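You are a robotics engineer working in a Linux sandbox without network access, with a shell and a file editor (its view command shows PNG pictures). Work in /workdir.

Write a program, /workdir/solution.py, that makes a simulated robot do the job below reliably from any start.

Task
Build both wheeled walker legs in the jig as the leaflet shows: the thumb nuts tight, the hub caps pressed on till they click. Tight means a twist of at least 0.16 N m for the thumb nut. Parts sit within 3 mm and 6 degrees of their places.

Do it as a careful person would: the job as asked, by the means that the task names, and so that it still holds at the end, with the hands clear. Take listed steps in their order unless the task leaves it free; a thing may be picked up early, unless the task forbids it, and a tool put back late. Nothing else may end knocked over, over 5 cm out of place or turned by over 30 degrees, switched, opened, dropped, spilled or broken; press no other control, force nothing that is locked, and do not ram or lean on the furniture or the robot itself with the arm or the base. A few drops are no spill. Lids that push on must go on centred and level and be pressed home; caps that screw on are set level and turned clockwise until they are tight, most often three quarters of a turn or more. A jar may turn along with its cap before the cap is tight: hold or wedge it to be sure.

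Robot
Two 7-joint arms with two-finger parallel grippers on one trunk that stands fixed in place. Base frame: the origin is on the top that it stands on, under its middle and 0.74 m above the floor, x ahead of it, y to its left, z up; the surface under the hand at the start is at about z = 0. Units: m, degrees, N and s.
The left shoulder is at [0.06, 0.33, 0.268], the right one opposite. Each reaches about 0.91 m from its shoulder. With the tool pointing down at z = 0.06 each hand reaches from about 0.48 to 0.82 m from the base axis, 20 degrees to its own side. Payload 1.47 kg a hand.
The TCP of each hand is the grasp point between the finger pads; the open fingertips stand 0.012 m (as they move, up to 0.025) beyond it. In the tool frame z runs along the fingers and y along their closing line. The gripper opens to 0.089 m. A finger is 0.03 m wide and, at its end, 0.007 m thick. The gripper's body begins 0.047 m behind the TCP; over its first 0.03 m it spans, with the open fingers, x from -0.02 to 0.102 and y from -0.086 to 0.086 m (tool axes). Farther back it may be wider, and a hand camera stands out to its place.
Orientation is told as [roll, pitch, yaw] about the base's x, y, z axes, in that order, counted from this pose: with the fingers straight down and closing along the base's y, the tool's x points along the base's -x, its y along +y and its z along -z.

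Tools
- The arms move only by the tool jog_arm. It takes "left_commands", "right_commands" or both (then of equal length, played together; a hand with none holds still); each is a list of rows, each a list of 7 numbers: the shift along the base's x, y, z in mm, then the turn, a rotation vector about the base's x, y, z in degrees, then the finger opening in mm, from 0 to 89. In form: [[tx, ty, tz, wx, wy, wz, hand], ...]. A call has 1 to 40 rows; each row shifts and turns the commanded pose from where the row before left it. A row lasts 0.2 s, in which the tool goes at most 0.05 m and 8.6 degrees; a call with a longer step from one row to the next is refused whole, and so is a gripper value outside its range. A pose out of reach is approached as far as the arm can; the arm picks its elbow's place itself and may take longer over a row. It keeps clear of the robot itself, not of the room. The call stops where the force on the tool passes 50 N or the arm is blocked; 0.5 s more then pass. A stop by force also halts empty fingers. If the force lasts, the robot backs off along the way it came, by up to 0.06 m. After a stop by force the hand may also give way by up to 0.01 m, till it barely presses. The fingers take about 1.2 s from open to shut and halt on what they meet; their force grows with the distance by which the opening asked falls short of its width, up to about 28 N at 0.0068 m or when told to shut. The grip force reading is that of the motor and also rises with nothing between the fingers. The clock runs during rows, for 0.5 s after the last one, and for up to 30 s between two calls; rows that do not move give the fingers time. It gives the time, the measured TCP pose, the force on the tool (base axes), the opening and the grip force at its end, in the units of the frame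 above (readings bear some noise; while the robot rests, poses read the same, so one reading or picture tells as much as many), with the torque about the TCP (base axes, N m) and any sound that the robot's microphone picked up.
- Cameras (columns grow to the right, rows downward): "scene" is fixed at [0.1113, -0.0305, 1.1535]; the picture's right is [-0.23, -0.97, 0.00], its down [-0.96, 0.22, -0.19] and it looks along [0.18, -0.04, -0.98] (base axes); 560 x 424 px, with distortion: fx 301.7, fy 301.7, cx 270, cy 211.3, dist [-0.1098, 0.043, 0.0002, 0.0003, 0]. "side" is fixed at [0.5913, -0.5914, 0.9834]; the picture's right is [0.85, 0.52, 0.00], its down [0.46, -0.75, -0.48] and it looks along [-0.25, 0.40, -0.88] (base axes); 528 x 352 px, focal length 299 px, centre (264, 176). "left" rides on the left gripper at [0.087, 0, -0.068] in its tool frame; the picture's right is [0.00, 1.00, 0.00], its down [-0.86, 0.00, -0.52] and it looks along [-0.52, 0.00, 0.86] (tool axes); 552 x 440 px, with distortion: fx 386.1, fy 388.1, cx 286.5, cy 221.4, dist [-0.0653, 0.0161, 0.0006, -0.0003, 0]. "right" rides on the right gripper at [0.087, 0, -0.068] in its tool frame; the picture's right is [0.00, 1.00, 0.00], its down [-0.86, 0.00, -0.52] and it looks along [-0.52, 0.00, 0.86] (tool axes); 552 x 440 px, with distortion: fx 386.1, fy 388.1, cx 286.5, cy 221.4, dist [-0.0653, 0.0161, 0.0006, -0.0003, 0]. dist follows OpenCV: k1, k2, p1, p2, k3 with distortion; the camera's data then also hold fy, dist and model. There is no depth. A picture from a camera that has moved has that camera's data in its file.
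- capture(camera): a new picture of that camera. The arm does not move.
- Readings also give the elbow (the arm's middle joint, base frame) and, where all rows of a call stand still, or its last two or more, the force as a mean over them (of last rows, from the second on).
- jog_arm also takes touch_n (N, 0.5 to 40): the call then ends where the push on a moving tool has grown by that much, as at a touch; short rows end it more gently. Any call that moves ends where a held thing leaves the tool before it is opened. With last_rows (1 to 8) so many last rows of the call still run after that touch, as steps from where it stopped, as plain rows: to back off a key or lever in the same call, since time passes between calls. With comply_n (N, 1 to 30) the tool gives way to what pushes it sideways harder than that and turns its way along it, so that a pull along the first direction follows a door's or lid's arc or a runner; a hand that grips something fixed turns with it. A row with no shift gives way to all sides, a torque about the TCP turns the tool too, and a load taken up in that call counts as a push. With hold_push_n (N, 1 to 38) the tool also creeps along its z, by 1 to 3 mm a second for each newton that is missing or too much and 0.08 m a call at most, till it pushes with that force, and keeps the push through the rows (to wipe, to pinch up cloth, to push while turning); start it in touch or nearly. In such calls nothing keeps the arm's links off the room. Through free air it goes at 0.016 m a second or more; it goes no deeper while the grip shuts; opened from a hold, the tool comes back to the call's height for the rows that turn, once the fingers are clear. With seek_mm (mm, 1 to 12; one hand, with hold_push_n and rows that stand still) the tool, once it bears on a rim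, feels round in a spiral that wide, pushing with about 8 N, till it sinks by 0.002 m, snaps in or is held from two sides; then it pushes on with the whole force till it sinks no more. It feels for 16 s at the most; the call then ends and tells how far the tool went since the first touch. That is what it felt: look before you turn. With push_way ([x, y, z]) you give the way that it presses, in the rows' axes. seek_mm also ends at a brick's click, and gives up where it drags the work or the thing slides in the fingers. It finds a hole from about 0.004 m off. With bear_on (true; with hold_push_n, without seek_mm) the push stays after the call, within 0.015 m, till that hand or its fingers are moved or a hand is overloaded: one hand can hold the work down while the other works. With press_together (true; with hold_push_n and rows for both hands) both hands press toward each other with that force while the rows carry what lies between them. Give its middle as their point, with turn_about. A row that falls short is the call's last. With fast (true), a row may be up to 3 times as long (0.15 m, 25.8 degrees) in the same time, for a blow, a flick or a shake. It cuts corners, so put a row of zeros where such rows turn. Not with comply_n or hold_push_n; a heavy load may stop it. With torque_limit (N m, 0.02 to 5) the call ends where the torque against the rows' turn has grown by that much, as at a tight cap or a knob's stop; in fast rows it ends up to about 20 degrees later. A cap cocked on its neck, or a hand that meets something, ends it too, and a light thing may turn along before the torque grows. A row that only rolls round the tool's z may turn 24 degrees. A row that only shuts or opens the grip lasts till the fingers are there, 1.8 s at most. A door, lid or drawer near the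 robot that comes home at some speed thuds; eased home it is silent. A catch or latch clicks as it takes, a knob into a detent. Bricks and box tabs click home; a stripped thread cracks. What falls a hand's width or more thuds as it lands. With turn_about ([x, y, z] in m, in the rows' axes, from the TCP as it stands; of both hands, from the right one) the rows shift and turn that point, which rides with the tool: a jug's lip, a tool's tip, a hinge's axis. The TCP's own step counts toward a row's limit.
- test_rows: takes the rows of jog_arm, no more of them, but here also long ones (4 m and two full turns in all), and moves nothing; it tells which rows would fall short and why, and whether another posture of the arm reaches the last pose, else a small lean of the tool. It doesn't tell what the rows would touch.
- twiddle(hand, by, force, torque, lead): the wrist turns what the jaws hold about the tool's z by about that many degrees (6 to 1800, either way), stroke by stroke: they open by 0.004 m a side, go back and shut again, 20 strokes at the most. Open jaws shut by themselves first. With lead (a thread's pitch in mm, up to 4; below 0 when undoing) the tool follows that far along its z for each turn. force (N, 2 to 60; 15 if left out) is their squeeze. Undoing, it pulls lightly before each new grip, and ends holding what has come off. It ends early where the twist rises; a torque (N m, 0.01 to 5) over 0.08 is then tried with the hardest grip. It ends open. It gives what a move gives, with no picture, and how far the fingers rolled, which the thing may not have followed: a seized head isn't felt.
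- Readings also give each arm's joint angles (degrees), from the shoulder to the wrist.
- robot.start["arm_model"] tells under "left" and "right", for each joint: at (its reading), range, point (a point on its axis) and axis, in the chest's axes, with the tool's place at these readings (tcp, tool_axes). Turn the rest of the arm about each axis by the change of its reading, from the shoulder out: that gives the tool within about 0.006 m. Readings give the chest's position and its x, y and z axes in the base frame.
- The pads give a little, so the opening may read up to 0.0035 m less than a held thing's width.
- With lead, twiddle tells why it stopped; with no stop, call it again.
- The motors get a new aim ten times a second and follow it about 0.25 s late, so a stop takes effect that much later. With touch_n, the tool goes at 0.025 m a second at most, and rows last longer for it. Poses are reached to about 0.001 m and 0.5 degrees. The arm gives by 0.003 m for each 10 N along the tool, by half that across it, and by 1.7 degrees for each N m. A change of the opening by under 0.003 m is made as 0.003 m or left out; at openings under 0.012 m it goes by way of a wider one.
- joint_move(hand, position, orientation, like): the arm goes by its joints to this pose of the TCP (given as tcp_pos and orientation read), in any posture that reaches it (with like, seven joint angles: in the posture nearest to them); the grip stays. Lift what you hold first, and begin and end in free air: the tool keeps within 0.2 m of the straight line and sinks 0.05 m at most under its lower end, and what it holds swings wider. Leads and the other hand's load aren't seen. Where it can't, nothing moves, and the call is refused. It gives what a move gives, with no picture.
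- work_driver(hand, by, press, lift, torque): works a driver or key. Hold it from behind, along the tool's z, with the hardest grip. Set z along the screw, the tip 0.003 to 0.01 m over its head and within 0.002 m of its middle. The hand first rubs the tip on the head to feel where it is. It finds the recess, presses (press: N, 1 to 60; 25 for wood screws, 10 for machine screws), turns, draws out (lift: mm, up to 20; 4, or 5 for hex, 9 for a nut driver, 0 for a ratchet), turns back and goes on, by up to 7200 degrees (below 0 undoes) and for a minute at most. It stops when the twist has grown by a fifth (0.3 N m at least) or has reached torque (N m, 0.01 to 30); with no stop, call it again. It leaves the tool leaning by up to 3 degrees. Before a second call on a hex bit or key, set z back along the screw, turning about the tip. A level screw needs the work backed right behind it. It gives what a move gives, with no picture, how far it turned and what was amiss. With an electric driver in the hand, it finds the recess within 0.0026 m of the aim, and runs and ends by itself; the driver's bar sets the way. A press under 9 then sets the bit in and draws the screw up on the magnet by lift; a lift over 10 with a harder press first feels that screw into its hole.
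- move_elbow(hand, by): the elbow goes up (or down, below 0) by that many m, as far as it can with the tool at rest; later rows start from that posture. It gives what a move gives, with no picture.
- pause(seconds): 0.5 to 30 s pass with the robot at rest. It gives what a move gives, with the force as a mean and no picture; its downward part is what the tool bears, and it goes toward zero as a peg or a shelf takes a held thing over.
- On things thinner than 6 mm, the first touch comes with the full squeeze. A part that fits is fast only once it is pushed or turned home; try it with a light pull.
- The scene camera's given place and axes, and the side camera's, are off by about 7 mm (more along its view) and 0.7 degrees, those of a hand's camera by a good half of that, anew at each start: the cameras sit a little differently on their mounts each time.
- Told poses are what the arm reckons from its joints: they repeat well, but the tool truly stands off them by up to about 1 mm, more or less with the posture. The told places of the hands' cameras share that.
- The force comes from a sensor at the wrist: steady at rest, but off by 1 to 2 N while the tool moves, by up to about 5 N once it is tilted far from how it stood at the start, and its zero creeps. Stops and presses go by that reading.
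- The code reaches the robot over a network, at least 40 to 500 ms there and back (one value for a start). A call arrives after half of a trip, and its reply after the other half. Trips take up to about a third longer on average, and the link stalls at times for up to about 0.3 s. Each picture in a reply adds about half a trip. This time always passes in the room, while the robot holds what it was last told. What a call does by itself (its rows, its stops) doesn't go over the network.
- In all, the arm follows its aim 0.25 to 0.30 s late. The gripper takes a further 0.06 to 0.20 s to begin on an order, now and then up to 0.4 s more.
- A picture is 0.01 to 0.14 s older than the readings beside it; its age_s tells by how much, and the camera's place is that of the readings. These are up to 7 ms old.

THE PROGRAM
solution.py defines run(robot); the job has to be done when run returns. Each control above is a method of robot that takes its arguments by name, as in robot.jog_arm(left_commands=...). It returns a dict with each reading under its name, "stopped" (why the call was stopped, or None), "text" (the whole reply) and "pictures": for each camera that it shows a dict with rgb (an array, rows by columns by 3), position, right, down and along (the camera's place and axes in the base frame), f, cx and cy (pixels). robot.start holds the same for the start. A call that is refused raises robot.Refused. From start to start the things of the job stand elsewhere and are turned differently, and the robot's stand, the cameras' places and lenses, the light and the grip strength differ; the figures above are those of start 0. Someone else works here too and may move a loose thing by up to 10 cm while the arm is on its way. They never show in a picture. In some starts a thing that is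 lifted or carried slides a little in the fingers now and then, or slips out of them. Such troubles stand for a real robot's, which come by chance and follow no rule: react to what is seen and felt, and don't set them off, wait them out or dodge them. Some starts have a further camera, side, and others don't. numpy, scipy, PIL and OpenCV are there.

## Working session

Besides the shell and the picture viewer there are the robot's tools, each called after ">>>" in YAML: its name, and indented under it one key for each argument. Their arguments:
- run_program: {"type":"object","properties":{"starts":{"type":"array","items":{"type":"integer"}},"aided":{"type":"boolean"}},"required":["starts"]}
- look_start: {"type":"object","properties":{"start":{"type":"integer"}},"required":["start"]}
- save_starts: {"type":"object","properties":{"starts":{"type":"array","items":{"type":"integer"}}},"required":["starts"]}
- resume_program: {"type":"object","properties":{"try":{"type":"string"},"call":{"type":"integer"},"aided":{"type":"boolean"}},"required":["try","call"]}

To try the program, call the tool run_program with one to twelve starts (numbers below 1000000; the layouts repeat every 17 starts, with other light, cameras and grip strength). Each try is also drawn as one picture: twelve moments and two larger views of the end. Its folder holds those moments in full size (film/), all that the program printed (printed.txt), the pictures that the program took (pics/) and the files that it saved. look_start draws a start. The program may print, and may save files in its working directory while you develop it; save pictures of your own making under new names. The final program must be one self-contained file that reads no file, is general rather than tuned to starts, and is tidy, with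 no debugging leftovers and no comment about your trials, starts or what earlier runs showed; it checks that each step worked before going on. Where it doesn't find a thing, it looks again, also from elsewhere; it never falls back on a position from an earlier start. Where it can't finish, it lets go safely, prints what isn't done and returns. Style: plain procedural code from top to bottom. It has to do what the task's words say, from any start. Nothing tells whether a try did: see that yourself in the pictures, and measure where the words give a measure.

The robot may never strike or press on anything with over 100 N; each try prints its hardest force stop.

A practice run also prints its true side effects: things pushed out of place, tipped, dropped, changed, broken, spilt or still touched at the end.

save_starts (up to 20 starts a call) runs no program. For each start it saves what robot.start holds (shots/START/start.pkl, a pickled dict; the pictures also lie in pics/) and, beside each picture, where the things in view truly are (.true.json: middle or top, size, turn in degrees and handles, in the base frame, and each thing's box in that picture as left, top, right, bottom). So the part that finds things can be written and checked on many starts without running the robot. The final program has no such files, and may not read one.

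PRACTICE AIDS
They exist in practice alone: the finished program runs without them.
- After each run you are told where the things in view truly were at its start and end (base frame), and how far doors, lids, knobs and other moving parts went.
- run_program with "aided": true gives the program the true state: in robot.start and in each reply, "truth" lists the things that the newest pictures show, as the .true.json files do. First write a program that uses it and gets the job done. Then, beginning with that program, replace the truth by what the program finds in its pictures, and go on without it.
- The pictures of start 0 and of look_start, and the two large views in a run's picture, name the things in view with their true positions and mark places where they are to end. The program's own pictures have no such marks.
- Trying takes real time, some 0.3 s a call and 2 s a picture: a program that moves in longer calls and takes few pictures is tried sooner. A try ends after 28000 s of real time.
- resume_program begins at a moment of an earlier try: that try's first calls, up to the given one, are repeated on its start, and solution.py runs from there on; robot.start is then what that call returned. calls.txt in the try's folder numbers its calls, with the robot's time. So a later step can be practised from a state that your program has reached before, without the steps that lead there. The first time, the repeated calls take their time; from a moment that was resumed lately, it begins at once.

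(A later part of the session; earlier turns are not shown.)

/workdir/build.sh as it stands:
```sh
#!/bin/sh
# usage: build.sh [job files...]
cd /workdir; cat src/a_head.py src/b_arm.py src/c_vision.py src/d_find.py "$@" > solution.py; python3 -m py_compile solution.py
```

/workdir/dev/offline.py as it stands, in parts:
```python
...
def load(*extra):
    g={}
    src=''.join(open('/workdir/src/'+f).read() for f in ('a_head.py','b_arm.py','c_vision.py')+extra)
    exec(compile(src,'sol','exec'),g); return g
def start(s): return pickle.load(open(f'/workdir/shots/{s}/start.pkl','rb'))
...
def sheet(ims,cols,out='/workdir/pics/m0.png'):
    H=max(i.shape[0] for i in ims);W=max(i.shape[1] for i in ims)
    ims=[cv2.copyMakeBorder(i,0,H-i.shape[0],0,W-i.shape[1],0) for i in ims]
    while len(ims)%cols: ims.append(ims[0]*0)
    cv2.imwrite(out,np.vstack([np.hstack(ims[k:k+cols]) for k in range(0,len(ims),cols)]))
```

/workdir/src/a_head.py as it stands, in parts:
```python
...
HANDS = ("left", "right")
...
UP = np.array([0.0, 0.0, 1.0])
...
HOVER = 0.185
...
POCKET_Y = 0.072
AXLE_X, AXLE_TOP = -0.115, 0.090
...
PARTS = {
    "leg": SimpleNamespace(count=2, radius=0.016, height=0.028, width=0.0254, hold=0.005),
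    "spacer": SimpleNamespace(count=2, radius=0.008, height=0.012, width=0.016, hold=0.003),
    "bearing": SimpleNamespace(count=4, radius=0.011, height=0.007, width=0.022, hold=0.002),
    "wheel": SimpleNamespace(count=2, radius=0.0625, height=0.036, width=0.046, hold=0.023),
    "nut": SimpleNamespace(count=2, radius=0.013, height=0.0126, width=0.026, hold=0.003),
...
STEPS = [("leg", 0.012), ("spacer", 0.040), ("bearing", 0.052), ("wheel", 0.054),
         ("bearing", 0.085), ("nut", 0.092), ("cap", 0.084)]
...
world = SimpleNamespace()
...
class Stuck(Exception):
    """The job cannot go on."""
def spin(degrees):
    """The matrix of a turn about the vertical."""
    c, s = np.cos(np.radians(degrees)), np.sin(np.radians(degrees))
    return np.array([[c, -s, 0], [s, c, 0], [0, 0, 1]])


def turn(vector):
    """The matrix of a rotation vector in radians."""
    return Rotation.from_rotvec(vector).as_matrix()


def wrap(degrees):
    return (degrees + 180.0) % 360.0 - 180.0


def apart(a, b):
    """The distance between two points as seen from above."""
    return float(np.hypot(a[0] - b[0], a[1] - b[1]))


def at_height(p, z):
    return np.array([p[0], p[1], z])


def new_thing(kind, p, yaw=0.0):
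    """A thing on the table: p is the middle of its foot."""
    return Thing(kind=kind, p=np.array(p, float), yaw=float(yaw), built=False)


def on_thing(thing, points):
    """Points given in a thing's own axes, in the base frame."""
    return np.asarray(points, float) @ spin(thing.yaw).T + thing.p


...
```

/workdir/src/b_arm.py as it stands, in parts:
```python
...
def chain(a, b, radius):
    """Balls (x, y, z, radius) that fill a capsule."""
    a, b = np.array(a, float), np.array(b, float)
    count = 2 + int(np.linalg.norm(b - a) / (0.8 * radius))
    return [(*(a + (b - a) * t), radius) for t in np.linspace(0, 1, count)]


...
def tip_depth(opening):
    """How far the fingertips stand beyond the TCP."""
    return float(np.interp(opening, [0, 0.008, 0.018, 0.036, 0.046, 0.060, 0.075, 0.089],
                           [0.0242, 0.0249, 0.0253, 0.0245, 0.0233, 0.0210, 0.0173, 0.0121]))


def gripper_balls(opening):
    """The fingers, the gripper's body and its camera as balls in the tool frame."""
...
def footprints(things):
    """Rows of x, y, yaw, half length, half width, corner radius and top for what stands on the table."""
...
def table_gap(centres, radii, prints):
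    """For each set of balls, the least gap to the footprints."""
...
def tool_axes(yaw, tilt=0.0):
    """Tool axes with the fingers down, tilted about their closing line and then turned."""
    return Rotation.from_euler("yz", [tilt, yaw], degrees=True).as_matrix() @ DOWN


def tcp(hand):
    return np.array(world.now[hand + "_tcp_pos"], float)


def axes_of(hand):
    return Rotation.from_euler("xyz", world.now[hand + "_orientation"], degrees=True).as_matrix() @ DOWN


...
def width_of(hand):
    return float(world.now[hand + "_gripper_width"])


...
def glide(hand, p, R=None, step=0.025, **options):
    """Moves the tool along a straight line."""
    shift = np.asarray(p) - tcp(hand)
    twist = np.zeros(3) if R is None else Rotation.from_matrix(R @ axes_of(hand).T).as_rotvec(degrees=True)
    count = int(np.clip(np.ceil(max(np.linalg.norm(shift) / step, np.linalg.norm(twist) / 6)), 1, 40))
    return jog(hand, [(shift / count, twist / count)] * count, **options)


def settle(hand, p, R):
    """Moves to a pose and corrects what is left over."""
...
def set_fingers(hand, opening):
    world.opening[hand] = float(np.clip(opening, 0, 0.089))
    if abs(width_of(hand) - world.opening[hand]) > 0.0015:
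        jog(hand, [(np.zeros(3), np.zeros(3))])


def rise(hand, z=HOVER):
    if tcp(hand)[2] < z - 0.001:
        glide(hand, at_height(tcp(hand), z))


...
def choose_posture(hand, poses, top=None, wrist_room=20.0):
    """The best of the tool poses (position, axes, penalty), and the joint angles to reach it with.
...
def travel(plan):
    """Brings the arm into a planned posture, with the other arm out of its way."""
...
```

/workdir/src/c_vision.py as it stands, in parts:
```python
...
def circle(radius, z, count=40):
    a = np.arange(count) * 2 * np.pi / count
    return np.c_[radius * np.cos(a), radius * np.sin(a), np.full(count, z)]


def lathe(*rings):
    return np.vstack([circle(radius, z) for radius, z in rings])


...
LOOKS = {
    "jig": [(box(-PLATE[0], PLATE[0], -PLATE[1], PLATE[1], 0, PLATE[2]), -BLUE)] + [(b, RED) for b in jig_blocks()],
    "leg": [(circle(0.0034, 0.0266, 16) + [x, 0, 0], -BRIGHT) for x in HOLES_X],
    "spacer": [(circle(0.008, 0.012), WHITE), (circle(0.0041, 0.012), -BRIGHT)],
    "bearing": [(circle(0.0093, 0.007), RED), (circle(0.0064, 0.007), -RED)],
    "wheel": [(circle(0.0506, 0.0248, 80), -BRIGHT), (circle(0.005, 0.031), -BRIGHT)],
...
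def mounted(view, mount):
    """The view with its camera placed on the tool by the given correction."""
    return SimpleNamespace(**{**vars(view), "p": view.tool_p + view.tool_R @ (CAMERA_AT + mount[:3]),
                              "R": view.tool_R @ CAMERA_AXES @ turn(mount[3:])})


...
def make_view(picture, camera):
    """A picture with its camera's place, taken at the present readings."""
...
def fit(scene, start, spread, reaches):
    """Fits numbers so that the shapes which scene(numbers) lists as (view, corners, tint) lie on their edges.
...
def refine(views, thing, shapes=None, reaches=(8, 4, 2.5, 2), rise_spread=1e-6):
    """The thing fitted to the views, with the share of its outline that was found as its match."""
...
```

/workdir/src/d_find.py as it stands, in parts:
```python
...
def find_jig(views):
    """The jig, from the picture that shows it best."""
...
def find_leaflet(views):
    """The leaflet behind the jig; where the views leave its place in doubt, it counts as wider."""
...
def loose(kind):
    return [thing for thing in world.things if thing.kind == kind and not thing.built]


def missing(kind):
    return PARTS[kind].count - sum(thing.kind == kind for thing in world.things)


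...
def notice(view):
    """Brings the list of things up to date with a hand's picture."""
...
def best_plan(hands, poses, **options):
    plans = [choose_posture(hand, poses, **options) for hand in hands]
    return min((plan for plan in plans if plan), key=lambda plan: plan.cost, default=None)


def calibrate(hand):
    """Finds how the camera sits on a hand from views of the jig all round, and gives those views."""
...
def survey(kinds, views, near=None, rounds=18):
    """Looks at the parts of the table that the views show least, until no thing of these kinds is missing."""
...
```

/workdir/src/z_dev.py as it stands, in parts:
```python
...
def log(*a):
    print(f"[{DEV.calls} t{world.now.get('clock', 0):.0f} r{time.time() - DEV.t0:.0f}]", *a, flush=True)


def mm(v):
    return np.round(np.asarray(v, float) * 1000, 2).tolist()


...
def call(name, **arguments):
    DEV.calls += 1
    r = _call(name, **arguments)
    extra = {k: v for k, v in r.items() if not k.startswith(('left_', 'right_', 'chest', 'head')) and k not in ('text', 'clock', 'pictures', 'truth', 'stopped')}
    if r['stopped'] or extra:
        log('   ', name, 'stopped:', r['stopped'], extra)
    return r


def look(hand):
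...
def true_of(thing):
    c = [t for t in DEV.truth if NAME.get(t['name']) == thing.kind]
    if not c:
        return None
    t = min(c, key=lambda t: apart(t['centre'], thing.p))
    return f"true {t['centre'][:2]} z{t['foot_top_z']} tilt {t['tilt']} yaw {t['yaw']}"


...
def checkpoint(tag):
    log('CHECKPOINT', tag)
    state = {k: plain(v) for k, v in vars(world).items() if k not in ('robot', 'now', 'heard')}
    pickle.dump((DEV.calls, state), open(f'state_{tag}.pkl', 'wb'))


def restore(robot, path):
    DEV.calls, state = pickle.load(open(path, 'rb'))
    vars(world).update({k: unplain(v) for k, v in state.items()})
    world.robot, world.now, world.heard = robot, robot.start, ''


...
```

View /workdir/pics/m0.png

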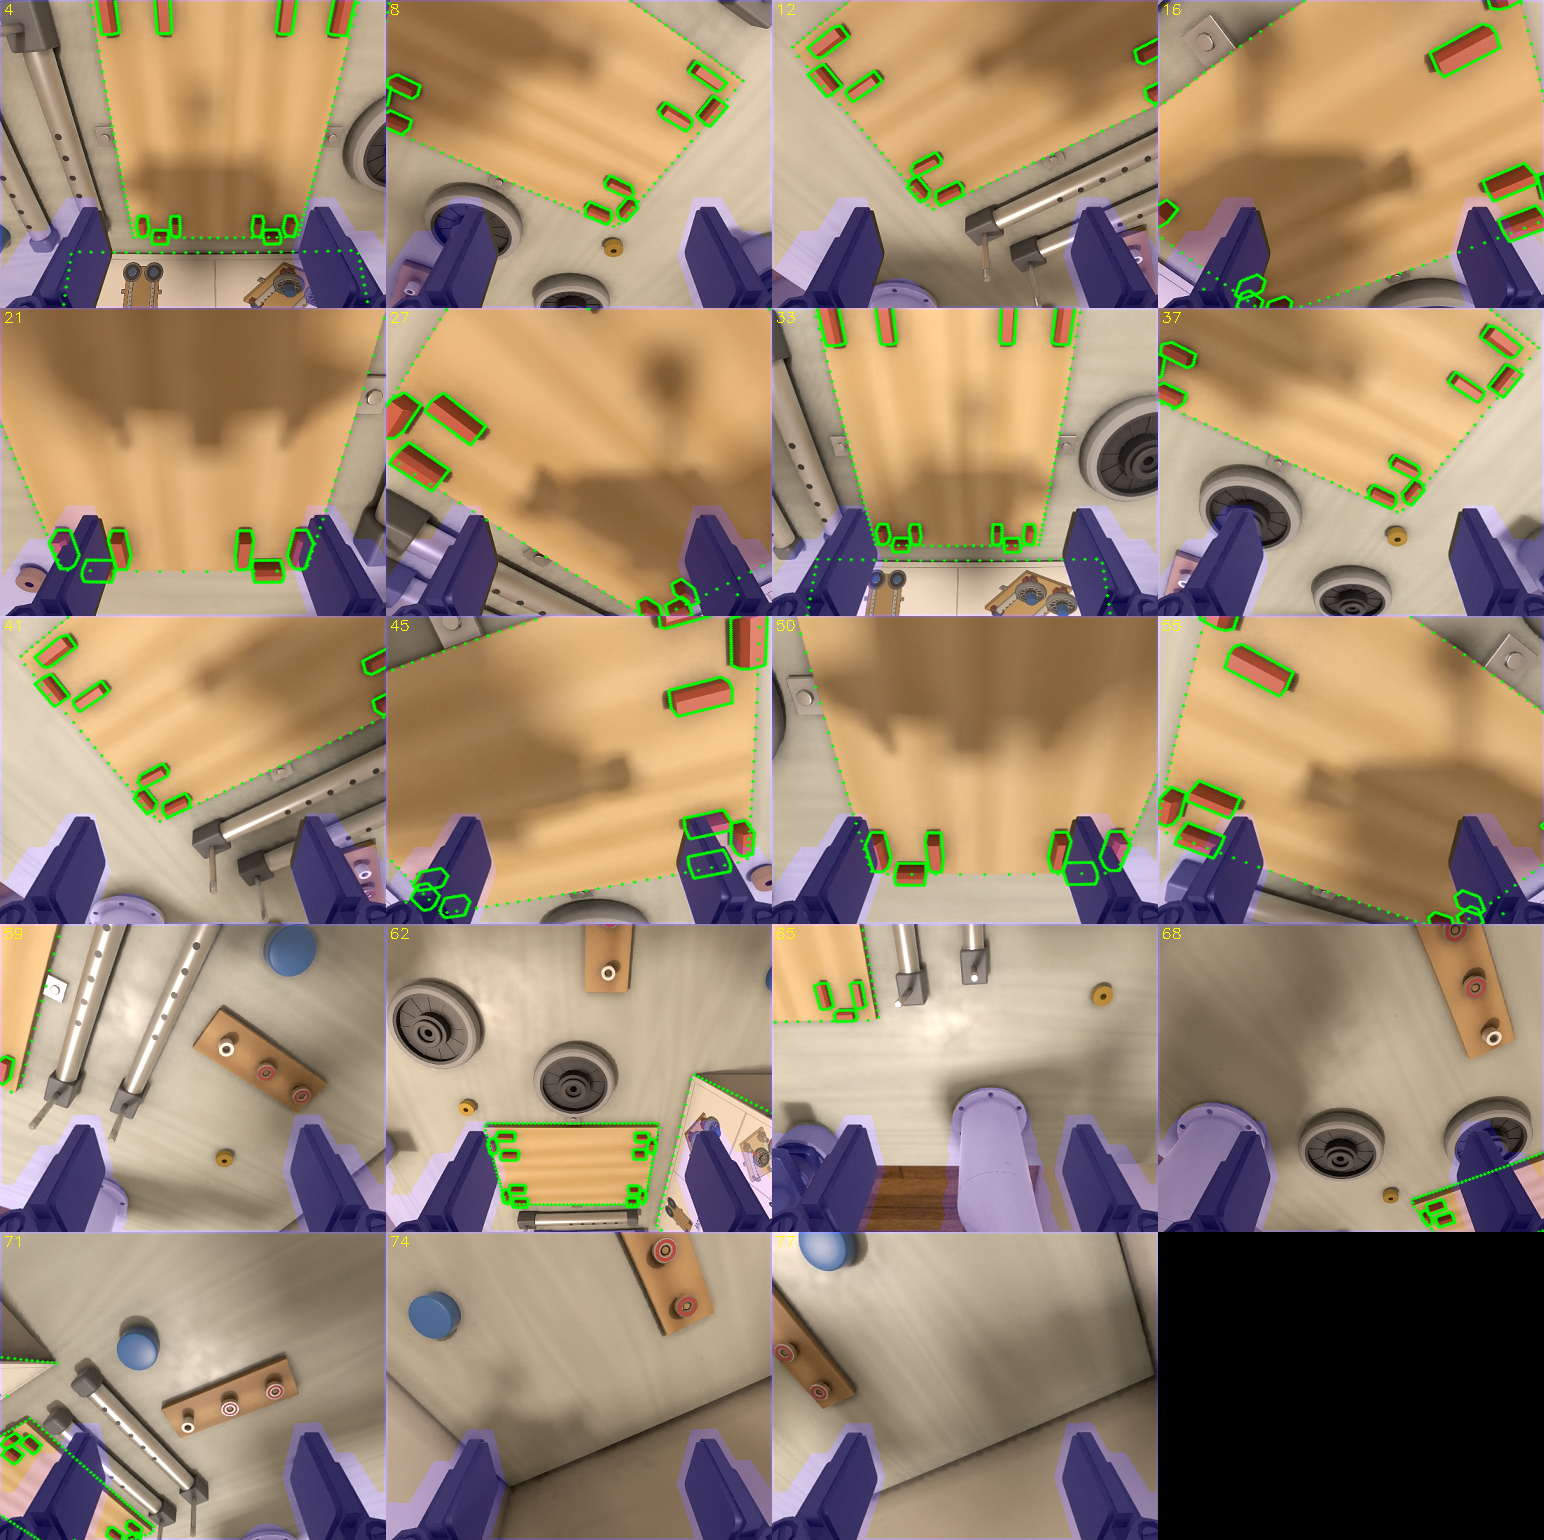

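```bash
cd /workdir
cat > src/e_job.py <<'E'
# ---------------------------------------------------------------- taking a part

NOTHING = np.zeros((0, 4))
SPARE = 0.013


def others(thing):
    return footprints([other for other in world.things if other is not thing])


def load_balls(grip):
    """Balls in the tool frame that cover a held part."""
    part = PARTS[grip.thing.kind]
    if grip.thing.kind == "leg":
        balls = chain((-0.12, 0, 0.014), (0.12, 0, 0.014), 0.02) + chain((AXLE_X, 0, 0.04), (AXLE_X, 0, 0.085), 0.008)
    elif grip.thing.kind == "wheel":
        balls = [(*p, 0.016) for p in circle(0.047, 0.016, 16)]
    else:
        balls = [(0, 0, part.height / 2, part.radius)]
    balls = np.array(balls, float)
    return np.c_[balls[:, :3] @ grip.axes.T + grip.at, balls[:, 3]]


def roomy(poses, opening, prints):
    """Those of the poses at which the hand is clear of the footprints, with a penalty where it is only just."""
    balls = gripper_balls(opening)
    gaps = table_gap(np.array([balls[:, :3] @ R.T + p for p, R, _ in poses]), balls[:, 3], prints)
    return [(p, R, penalty + 4 * max(1 - gap / 0.014, 0) ** 2) for (p, R, penalty), gap in zip(poses, gaps)
            if gap > 0.002]


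def grasp_poses(thing, prints, tilts=(0,)):
    """Tool poses to take a thing with: a leg across its tube with the camera away from the axle, others any way."""
    part = PARTS[thing.kind]
    if thing.kind == "leg":
        ways = [(on_thing(thing, (x, 0, 0)), thing.yaw + 180, 0, 60 * abs(x + 0.01)) for x in np.arange(-0.04, 0.03, 0.01)]
    else:
        ways = [(thing.p, yaw, tilt, tilt / 10) for yaw in range(0, 360, 10) for tilt in tilts]
    poses = []
    for foot, yaw, tilt, penalty in ways:
        R = tool_axes(yaw, tilt)
        tips = foot + UP * (part.hold + 0.007 * np.sin(np.radians(tilt))) + R[:, 0] * 0.008 * (tilt > 0)
        poses.append((tips - R[:, 2] * tip_depth(part.width), R, penalty))
    return roomy(poses, part.width + SPARE, prints)


def plan_grasp(thing, hands=HANDS, tilts=(0,), prints=None):
    poses = grasp_poses(thing, others(thing) if prints is None else prints, tilts)
    openings, world.opening = world.opening, dict.fromkeys(HANDS, PARTS[thing.kind].width + SPARE)
    plan = best_plan(hands, poses, top=HOVER) if poses else None
    world.opening = openings
    if plan:
        plan.thing = thing
    return plan


def fit_held(view, grip):
    """The grip with the part where the picture shows it between the fingers."""
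    def placed(x):
        return grip.at + x[:3], turn([0, x[3], 0]) @ grip.axes

    def scene(x):
        at, axes = placed(x)
        return [(view, (corners @ axes.T + at) @ view.tool_R.T + view.tool_p, tint)
                for corners, tint in LOOKS[grip.thing.kind]]

    x, seen, found = fit(scene, np.zeros(4), [0.003, 0.0005, 0.002, 0.05], (10, 6, 3, 2, 2))
    at, axes = placed(x)
    return SimpleNamespace(**{**vars(grip), "at": at, "axes": axes, "match": seen @ found / max(seen.sum(), 1e-6)})


def holding(grip):
    return abs(width_of(grip.hand) - PARTS[grip.thing.kind].width + 0.001) < 0.003


def let_go(hand, width):
    world.load[hand] = NOTHING
    set_fingers(hand, width + SPARE)


def take(plan):
    """Goes to a thing, looks at it closely and lifts it. Gives the grip, or None if it has to be planned anew."""
    hand, R, thing, part = plan.hand, plan.R, plan.thing, PARTS[plan.thing.kind]
    set_fingers(hand, 0.089)
    if not travel(plan):
        return None
    settle(hand, at_height(plan.p, HOVER), R)
    high = look(hand)
    notice(high)
    thing = min(loose(thing.kind), key=lambda other: apart(other.p, thing.p), default=None)
    if thing is None or apart(thing.p, plan.thing.p) > 0.006 or abs(wrap(thing.yaw - plan.thing.yaw)) > 4:
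        log("moved", thing and vars(thing))
        return None
    grip = SimpleNamespace(hand=hand, thing=thing, at=R.T @ (plan.thing.p - plan.p), axes=R.T @ spin(plan.thing.yaw))
    p, R = carrying(grip, thing.p, thing.yaw)
    if not roomy([(p, R, 0)], part.width + SPARE, others(thing)):
        return None
    set_fingers(hand, part.width + SPARE)
    if not settle(hand, p + UP * (part.height + 0.012), R):
        return None
    low = look(hand)
    near = refine([low], thing)
    both = refine([high, low], near, rise_spread=0.001)
    log(thing.kind, hand, "high", mm(thing.p), round(thing.yaw, 2), "low", mm(near.p - thing.p), round(near.yaw, 2), f"m{near.match:.2f} s{near.seen:.2f}", "both", mm(both.p - thing.p), f"m{both.match:.2f}", true_of(thing))
    if near.match < 0.5 or apart(near.p, thing.p) > 0.003:
        return None
    thing.p[:2], thing.yaw = both.p[:2], both.yaw
    p, R = carrying(grip, both.p, both.yaw)
    settle(hand, at_height(p, tcp(hand)[2]), R)
    if glide(hand, p, R, step=0.004, touch_n=4) or not settle(hand, p, R):
        log("blocked", mm(tcp(hand) - p))
        return None
    set_fingers(hand, part.width - 0.008)
    log("gripped", width_of(hand), world.now[hand + "_finger_force"], world.now[hand + "_wrist_force"], mm(tcp(hand) - p))
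    if not holding(grip):
        let_go(hand, part.width)
        return None
    grip.seated = fit_held(look(hand), grip)
    log("seated", mm(grip.seated.at - grip.at), round(grip.seated.match, 2), np.degrees(Rotation.from_matrix(grip.seated.axes @ grip.axes.T).as_rotvec()))
    world.things.remove(thing)
    glide(hand, p + UP * 0.02, step=0.005)
    world.load[hand] = load_balls(grip)
    rise(hand)
    return grip


def carrying(grip, foot, yaw):
    """The tool's pose with the held part standing upright at a place."""
    R = spin(yaw) @ grip.axes.T
    return foot - R @ grip.at, R


def foot_of(grip):
    return tcp(grip.hand) + axes_of(grip.hand) @ grip.at


# ---------------------------------------------------------------- putting a part in its place

def axle_of(pocket):
    stack = world.stacks[pocket]
    return on_thing(stack[0], (AXLE_X, 0, 0)) if stack else on_thing(world.jig, (AXLE_X, pocket, 0))


def stack_shapes(stack):
    """What shows of an axle and of the last part on it, about the foot of the leg under it."""
    top = stack[-1]
    lift = UP * (top.p[2] - stack[0].p[2])
    shapes = [(lathe((0.004, lift[2] + PARTS[top.kind].height), (0.004, AXLE_TOP - 0.001), (0.003, AXLE_TOP)), None)]
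    if top.kind != "leg":
        shapes += [(corners + lift, tint) for corners, tint in LOOKS[top.kind][:1]]
    return shapes


def lower(hand, z, step, force):
    """Lowers the tool until it meets something; tells whether it got down to z."""
    return not glide(hand, at_height(tcp(hand), z), step=step, touch_n=force)


def plan_place(grip, foot, yaws):
    poses = [(*carrying(grip, foot, yaw), 0) for yaw in yaws]
    poses = roomy(poses, PARTS[grip.thing.kind].width + SPARE, footprints(beside(foot)))
    plan = choose_posture(grip.hand, poses, top=HOVER) if poses else None
    if plan:
        plan.yaw = np.degrees(np.arctan2(*(plan.R @ grip.axes)[1::-1, 0]))
    return plan


def beside(foot):
    return [thing for thing in world.things if apart(thing.p, foot) > 0.01 or not thing.built]


def lay_leg(grip, pocket, seat):
    hand = grip.hand
    foot = on_thing(world.jig, (0, pocket, seat))
    plan = plan_place(grip, foot, [world.jig.yaw])
    if not plan or not travel(plan):
        raise Stuck("no way to the jig")
    settle(hand, plan.p + UP * 0.04, plan.R)
    view = look(hand)
    now = fit_held(view, grip)
    jig = refine([view], world.jig, [look for look in LOOKS["jig"][1:]])
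    log("held", mm(now.at - grip.at), round(now.match, 2), np.degrees(Rotation.from_matrix(now.axes @ grip.axes.T).as_rotvec()), "jig", mm(jig.p - world.jig.p), jig.yaw, jig.match, jig.seen)
    settle(hand, plan.p + UP * 0.018, plan.R)
    lower(hand, plan.p[2] - 0.003, 0.001, 4)
    log("leg down", mm(foot_of(grip) - foot), world.now[hand + "_wrist_force"], world.now[hand + "_wrist_torque"])
    let_go(hand, PARTS["leg"].width)
    rise(hand)
    thing = grip.thing
    thing.p, thing.yaw, thing.built = foot, world.jig.yaw, True
    seen = refine([look(hand)], thing, rise_spread=0.001)
    log("leg seen", mm(seen.p - foot), seen.yaw, seen.match, true_of(thing))
    thing.p[:2], thing.yaw = seen.p[:2], seen.yaw
    return True


def thread(grip, pocket, seat):
    hand, thing, stack = grip.hand, grip.thing, world.stacks[pocket]
    part = PARTS[thing.kind]
    axle = new_thing("axle", axle_of(pocket))
    top = axle.p[2] + AXLE_TOP
    plan = plan_place(grip, at_height(axle.p, seat), range(0, 360, 10))
    if not plan or not travel(plan):
        raise Stuck("no way to the axle")
    p, R = carrying(grip, at_height(axle.p, top + 0.022), plan.yaw)
    views = []
    for back in (0.066, 0.0)[:1 if thing.kind == "wheel" else 2]:
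        settle(hand, p - R[:, 0] * back, R)
        views.append(look(hand))
        one = refine(views[-1:], axle, stack_shapes(stack))
        now = fit_held(views[-1], grip)
        log("axle", mm(R.T @ (one.p - axle.p)), f"m{one.match:.2f} s{one.seen:.2f}", "held", mm(now.at - grip.at), round(now.match, 2), np.degrees(Rotation.from_matrix(now.axes @ grip.axes.T).as_rotvec()))
    axle = refine(views, axle, stack_shapes(stack), rise_spread=0.001)
    log("axle both", mm(R.T @ (axle.p - axle_of(pocket))), f"m{axle.match:.2f}", mm(axle.p))
    p, R = carrying(grip, at_height(axle.p, top + 0.004), plan.yaw)
    settle(hand, at_height(p, tcp(hand)[2]), R)
    settle(hand, p, R)
    call("pause", seconds=0.5)
    zero = np.array(world.now[hand + "_wrist_force"])
    def report(tag):
        log(tag, "foot", mm(foot_of(grip) - at_height(axle.p, 0)), "F", np.array(world.now[hand + "_wrist_force"]) - zero, "w", width_of(hand))
    floor = p[2] - (top + 0.004 - seat)
    if thing.kind == "nut":
        lower(hand, floor - 0.002, 0.001, 3)
        report("nut touch")
        for _ in range(3):
            r = call("twiddle", hand=hand, by=1800, torque=0.25, lead=1.25)
            log(r["text"][:600]); report("twiddled")
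            look(hand)
            if "twist" in r["text"]:
                break
    else:
        ok = lower(hand, p[2] - 0.009, 0.001, 3)
        report(f"entered {ok}")
        if not ok and thing.kind != "cap":
            r = call("jog_arm", **{hand + "_commands": [[0] * 6 + [world.opening[hand] * 1000]] * 2}, hold_push_n=8, seek_mm=3)
            log(r["text"][:500]); report("seek")
        if tcp(hand)[2] > floor + 0.006:
            ok = lower(hand, floor + 0.005, 0.003, 5)
            report(f"slid {ok}")
        ok = lower(hand, floor - 0.003, 0.001, 5)
        report(f"down {ok}")
        if thing.kind == "cap":
            world.heard = ""
            r = call("jog_arm", **{hand + "_commands": [[0] * 6 + [world.opening[hand] * 1000]] * 10}, hold_push_n=25)
            log(r["text"][:700]); report("pressed")
    let_go(hand, part.width)
    glide(hand, at_height(tcp(hand), max(p[2] + 0.02, tcp(hand)[2] + 0.03)))
    thing.p, thing.built = at_height(axle.p, seat), True
    views = [look(hand)]
    rise(hand)
    views.append(look(hand))
    seen = refine(views, thing, LOOKS[thing.kind][:1], rise_spread=0.003)
    log(thing.kind, "seen", mm(seen.p - thing.p), round(seen.match, 2), true_of(thing))
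    return True


def build_step(kind, seat, pocket):
    for _ in range(6):
        if not loose(kind):
            survey([kind], [])
        plans = []
        for thing in loose(kind):
            plan = plan_grasp(thing, [HANDS[int(thing.p[1] < 0)]]) or plan_grasp(thing)
            if plan:
                plan.cost += 3 * (np.sign(thing.p[1] - world.jig.p[1]) != np.sign(pocket))
                plans.append(plan)
        if not plans:
            raise Stuck(f"no {kind} within reach")
        plan = min(plans, key=lambda plan: plan.cost)
        grip = take(plan)
        if grip is None:
            rise(plan.hand)
        elif (lay_leg if kind == "leg" else thread)(grip, pocket, seat):
            world.stacks[pocket].append(grip.thing)
            world.things.append(grip.thing)
            return
    raise Stuck(f"a {kind} could not be fitted")


def get_ready(robot):
    world.robot, world.now, world.heard = robot, robot.start, ""
    world.rng, world.things, world.stacks = np.random.default_rng(0), [], {POCKET_Y: [], -POCKET_Y: []}
    world.opening, world.load = dict.fromkeys(HANDS, 0.089), dict.fromkeys(HANDS, NOTHING)
    world.mount = dict.fromkeys(HANDS, np.zeros(6))
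    first = {camera: make_view(picture, camera) for camera, picture in robot.start["pictures"].items()}
    world.jig = find_jig(list(first.values()))
    world.leaflet = find_leaflet([])
    views = calibrate("left") + calibrate("right")
    views = [mounted(first[hand], world.mount[hand]) for hand in HANDS] + views
    world.leaflet = find_leaflet(views)
    for view in views:
        notice(view)
    survey(list(PARTS), views)


E
cat > src/x_test.py <<'E'
RESUME, FIRST, LAST = '/workdir/runs/006_start1/state_surveyed.pkl', 0, 14

def run(robot):
    if RESUME:
        restore(robot, RESUME)
        if not hasattr(world, 'stacks'):
            world.stacks = {POCKET_Y: [], -POCKET_Y: []}
            world.leaflet = new_thing('leaflet', (0.5825, -0.06, 0)); world.leaflet.half_width = 0.222
    else:
        get_ready(robot)
        log('mounts', {h: (mm(m[:3]), np.degrees(m[3:])) for h, m in world.mount.items()}, 'jig', mm(world.jig.p), world.jig.yaw, 'leaflet', vars(world.leaflet), {k: missing(k) for k in PARTS})
        checkpoint('0')
    todo = [(kind, seat, pocket) for kind, seat in STEPS for pocket in (POCKET_Y, -POCKET_Y)]
    for k in range(FIRST, LAST):
        log('=====', k, todo[k])
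        build_step(*todo[k])
        checkpoint(str(k + 1))
E
sed -i "s/if not k.startswith(('left_', 'right_', 'chest', 'head'))/if not k.startswith(('left_', 'right_', 'chest', 'head')) and 'joints allow' not in k/" src/z_dev.py
./build.sh src/e_job.py src/z_dev.py src/x_test.py; tail -3 runs/006_start1/calls.txt
```

```text
75 146.4 s joint_move
76 147.8 s pause
77 148.1 s capture
```

>>> resume_program:
  try: "006_start1"
  call: 77
  aided: true

```text
start 1: the program ran to its end; ended at 1649 s after 849 calls; force stops 0; side effects: none; picture: runs/007_start1/film.png
truly, at the start (base frame, m): walker leg middle [0.397, -0.22, 0.045], turned -88.0 degrees; spacer middle [0.443, 0.304, 0.026], turned -90.0 degrees; ball bearing middle [0.444, 0.362, 0.024], turned -90.0 degrees; walker wheel middle [0.206, 0.231, 0.018], turned -154.0 degrees; ball bearing middle [0.444, 0.42, 0.024], turned -90.0 degrees; walker leg middle [0.423, -0.298, 0.045], turned -87.0 degrees; spacer middle [0.435, -0.371, 0.026], turned -94.0 degrees; ball bearing middle [0.431, -0.429, 0.024], turned -94.0 degrees; walker wheel middle [0.398, 0.141, 0.018], turned -117.0 degrees; ball bearing middle [0.426, -0.487, 0.024], turned -94.0 degrees; thumb nut middle [0.217, 0.089, 0.006], turned 112.0 degrees; hub cap middle [0.677, 0.299, 0.013], turned 150.0 degrees; thumb nut middle [0.271, -0.474, 0.006], turned -174.0 degrees; hub cap middle [0.548, -0.374, 0.013], turned -5.0 degrees; walker leaflet middle [0.679, -0.06, 0.133], turned -90.0 degrees; right parts board middle [0.431, -0.429, 0.013], turned -94.0 degrees
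truly, at the end (base frame, m): walker leg middle [0.391, -0.133, 0.057], turned -90.0 degrees; ball bearing middle [0.276, -0.133, 0.101], turned 172.0 degrees; walker wheel middle [0.276, -0.132, 0.082], turned 129.0 degrees; ball bearing middle [0.276, 0.012, 0.098], turned -156.0 degrees; walker leg middle [0.391, 0.012, 0.057], turned -90.0 degrees; ball bearing middle [0.276, -0.132, 0.067], turned -38.0 degrees; walker wheel middle [0.276, 0.012, 0.064], turned -146.0 degrees; ball bearing middle [0.426, -0.487, 0.024], turned -94.0 degrees; thumb nut middle [0.284, -0.025, 0.069], turned 91.0 degrees; hub cap middle [0.277, 0.011, 0.093], turned 110.0 degrees; thumb nut middle [0.277, -0.136, 0.111], turned -175.0 degrees; hub cap middle [0.277, -0.133, 0.109], turned 18.0 degrees; left parts board middle [0.443, 0.362, 0.013], turned -90.0 degrees; right parts board middle [0.431, -0.429, 0.013], turned -94.0 degrees; walker leaflet middle [0.679, -0.06, 0.133], turned -90.0 degrees
-0.22] 1.0 [ 0.     -0.8847 -0.    ]
[906 t1621 r3332] axle [-0.58, 2.65, 0.0] m0.06 s1.00 held [-0.18, 0.08, -0.4] 1.0 [ 0.     -1.5386 -0.    ]
[906 t1621 r3332] axle both [-2.11, -0.78, 3.7] m0.12 [274.72, -134.58, 8.3]
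[916 t1634 r3363]     jog_arm stopped: stopped in row 9 (right hand): the force on the tool changed by as much as was asked; the commanded pose now lies on the row's line, as far along as the tool got {'stopped in row 9 (right hand)': "the force on the tool changed by as much as was asked; the commanded pose now lies on the row's line, as far along as the tool got"}
[916 t1634 r3363] entered False foot [0.57, 1.13, 98.8] F [0.2 0.2 0.5] w 0.0451
[917 t1636 r3368]     jog_arm stopped: stopped in row 3 (right hand): the force on the tool changed by as much as was asked; the commanded pose now lies on the row's line, as far along as the tool got {'stopped in row 3 (right hand)': "the force on the tool changed by as much as was asked; the commanded pose now lies on the row's line, as far along as the tool got"}
[917 t1636 r3368] slid False foot [0.57, 1.03, 98.6] F [0.3 0.2 0.4] w 0.0451
[918 t1637 r3375]     jog_arm stopped: stopped in row 4 (right hand): the force on the tool changed by as much as was asked; the commanded pose now lies on the row's line, as far along as the tool got {'stopped in row 4 (right hand)': "the force on the tool changed by as much as was asked; the commanded pose now lies on the row's line, as far along as the tool got"}
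[918 t1637 r3375] down False foot [0.67, 0.83, 98.7] F [0.1 0.3 1. ] w 0.0451
[919 t1640 r3387] clock: 1640.1
left_tcp_pos: [0.3474, 0.204, 0.239]
left_orientation: [0.0, -0.2, 15.5]
left_wrist_force: [0.2, 0.2, 0.3]
left_mean force: [0.32, 0.19, 0.3]
left_wrist_torque: [-0.02, 0.04, 0.0]
left_gripper_width: 0.0593
left_finger_force: 0.1
left_joint angles: [24.2, -31.5, -0.4, 144.1, -0.3, 67.4, -140.4]
left_elbow: [-0.039, 0.375, 0.5449]
right_tcp_pos: [0.2767, -0.1327, 0.1226]
right_orientation: [0.2, 0.1, -79.9]
right_wrist_force: [-5.0, -4.0, 24.4]
right_mean force: [-5.16, -3.48, 19.73]
right_wrist_torque: [-0.07, 0.3, 0.01]
right_gripper_width: 0.0451
right_finger_force: 27.2
right_joint angles: [3.2, -33.4, 41.2, 159.5, 28.2, 50.3, -79.6]
right_elbow: [-0.0701, -0.3029, 0.534]
ri
[919 t1640 r3387] pressed foot [2.08, 1.95, 91.3] F [-5.6 -3.6 26.2] w 0.0451
[926 t1648 r3405] cap seen [1.89, 1.67, 11.58] 1.0 true [0.277, -0.133] z[0.095, 0.122] tilt 1 yaw 18.0
[926 t1648 r3405] CHECKPOINT 14
```

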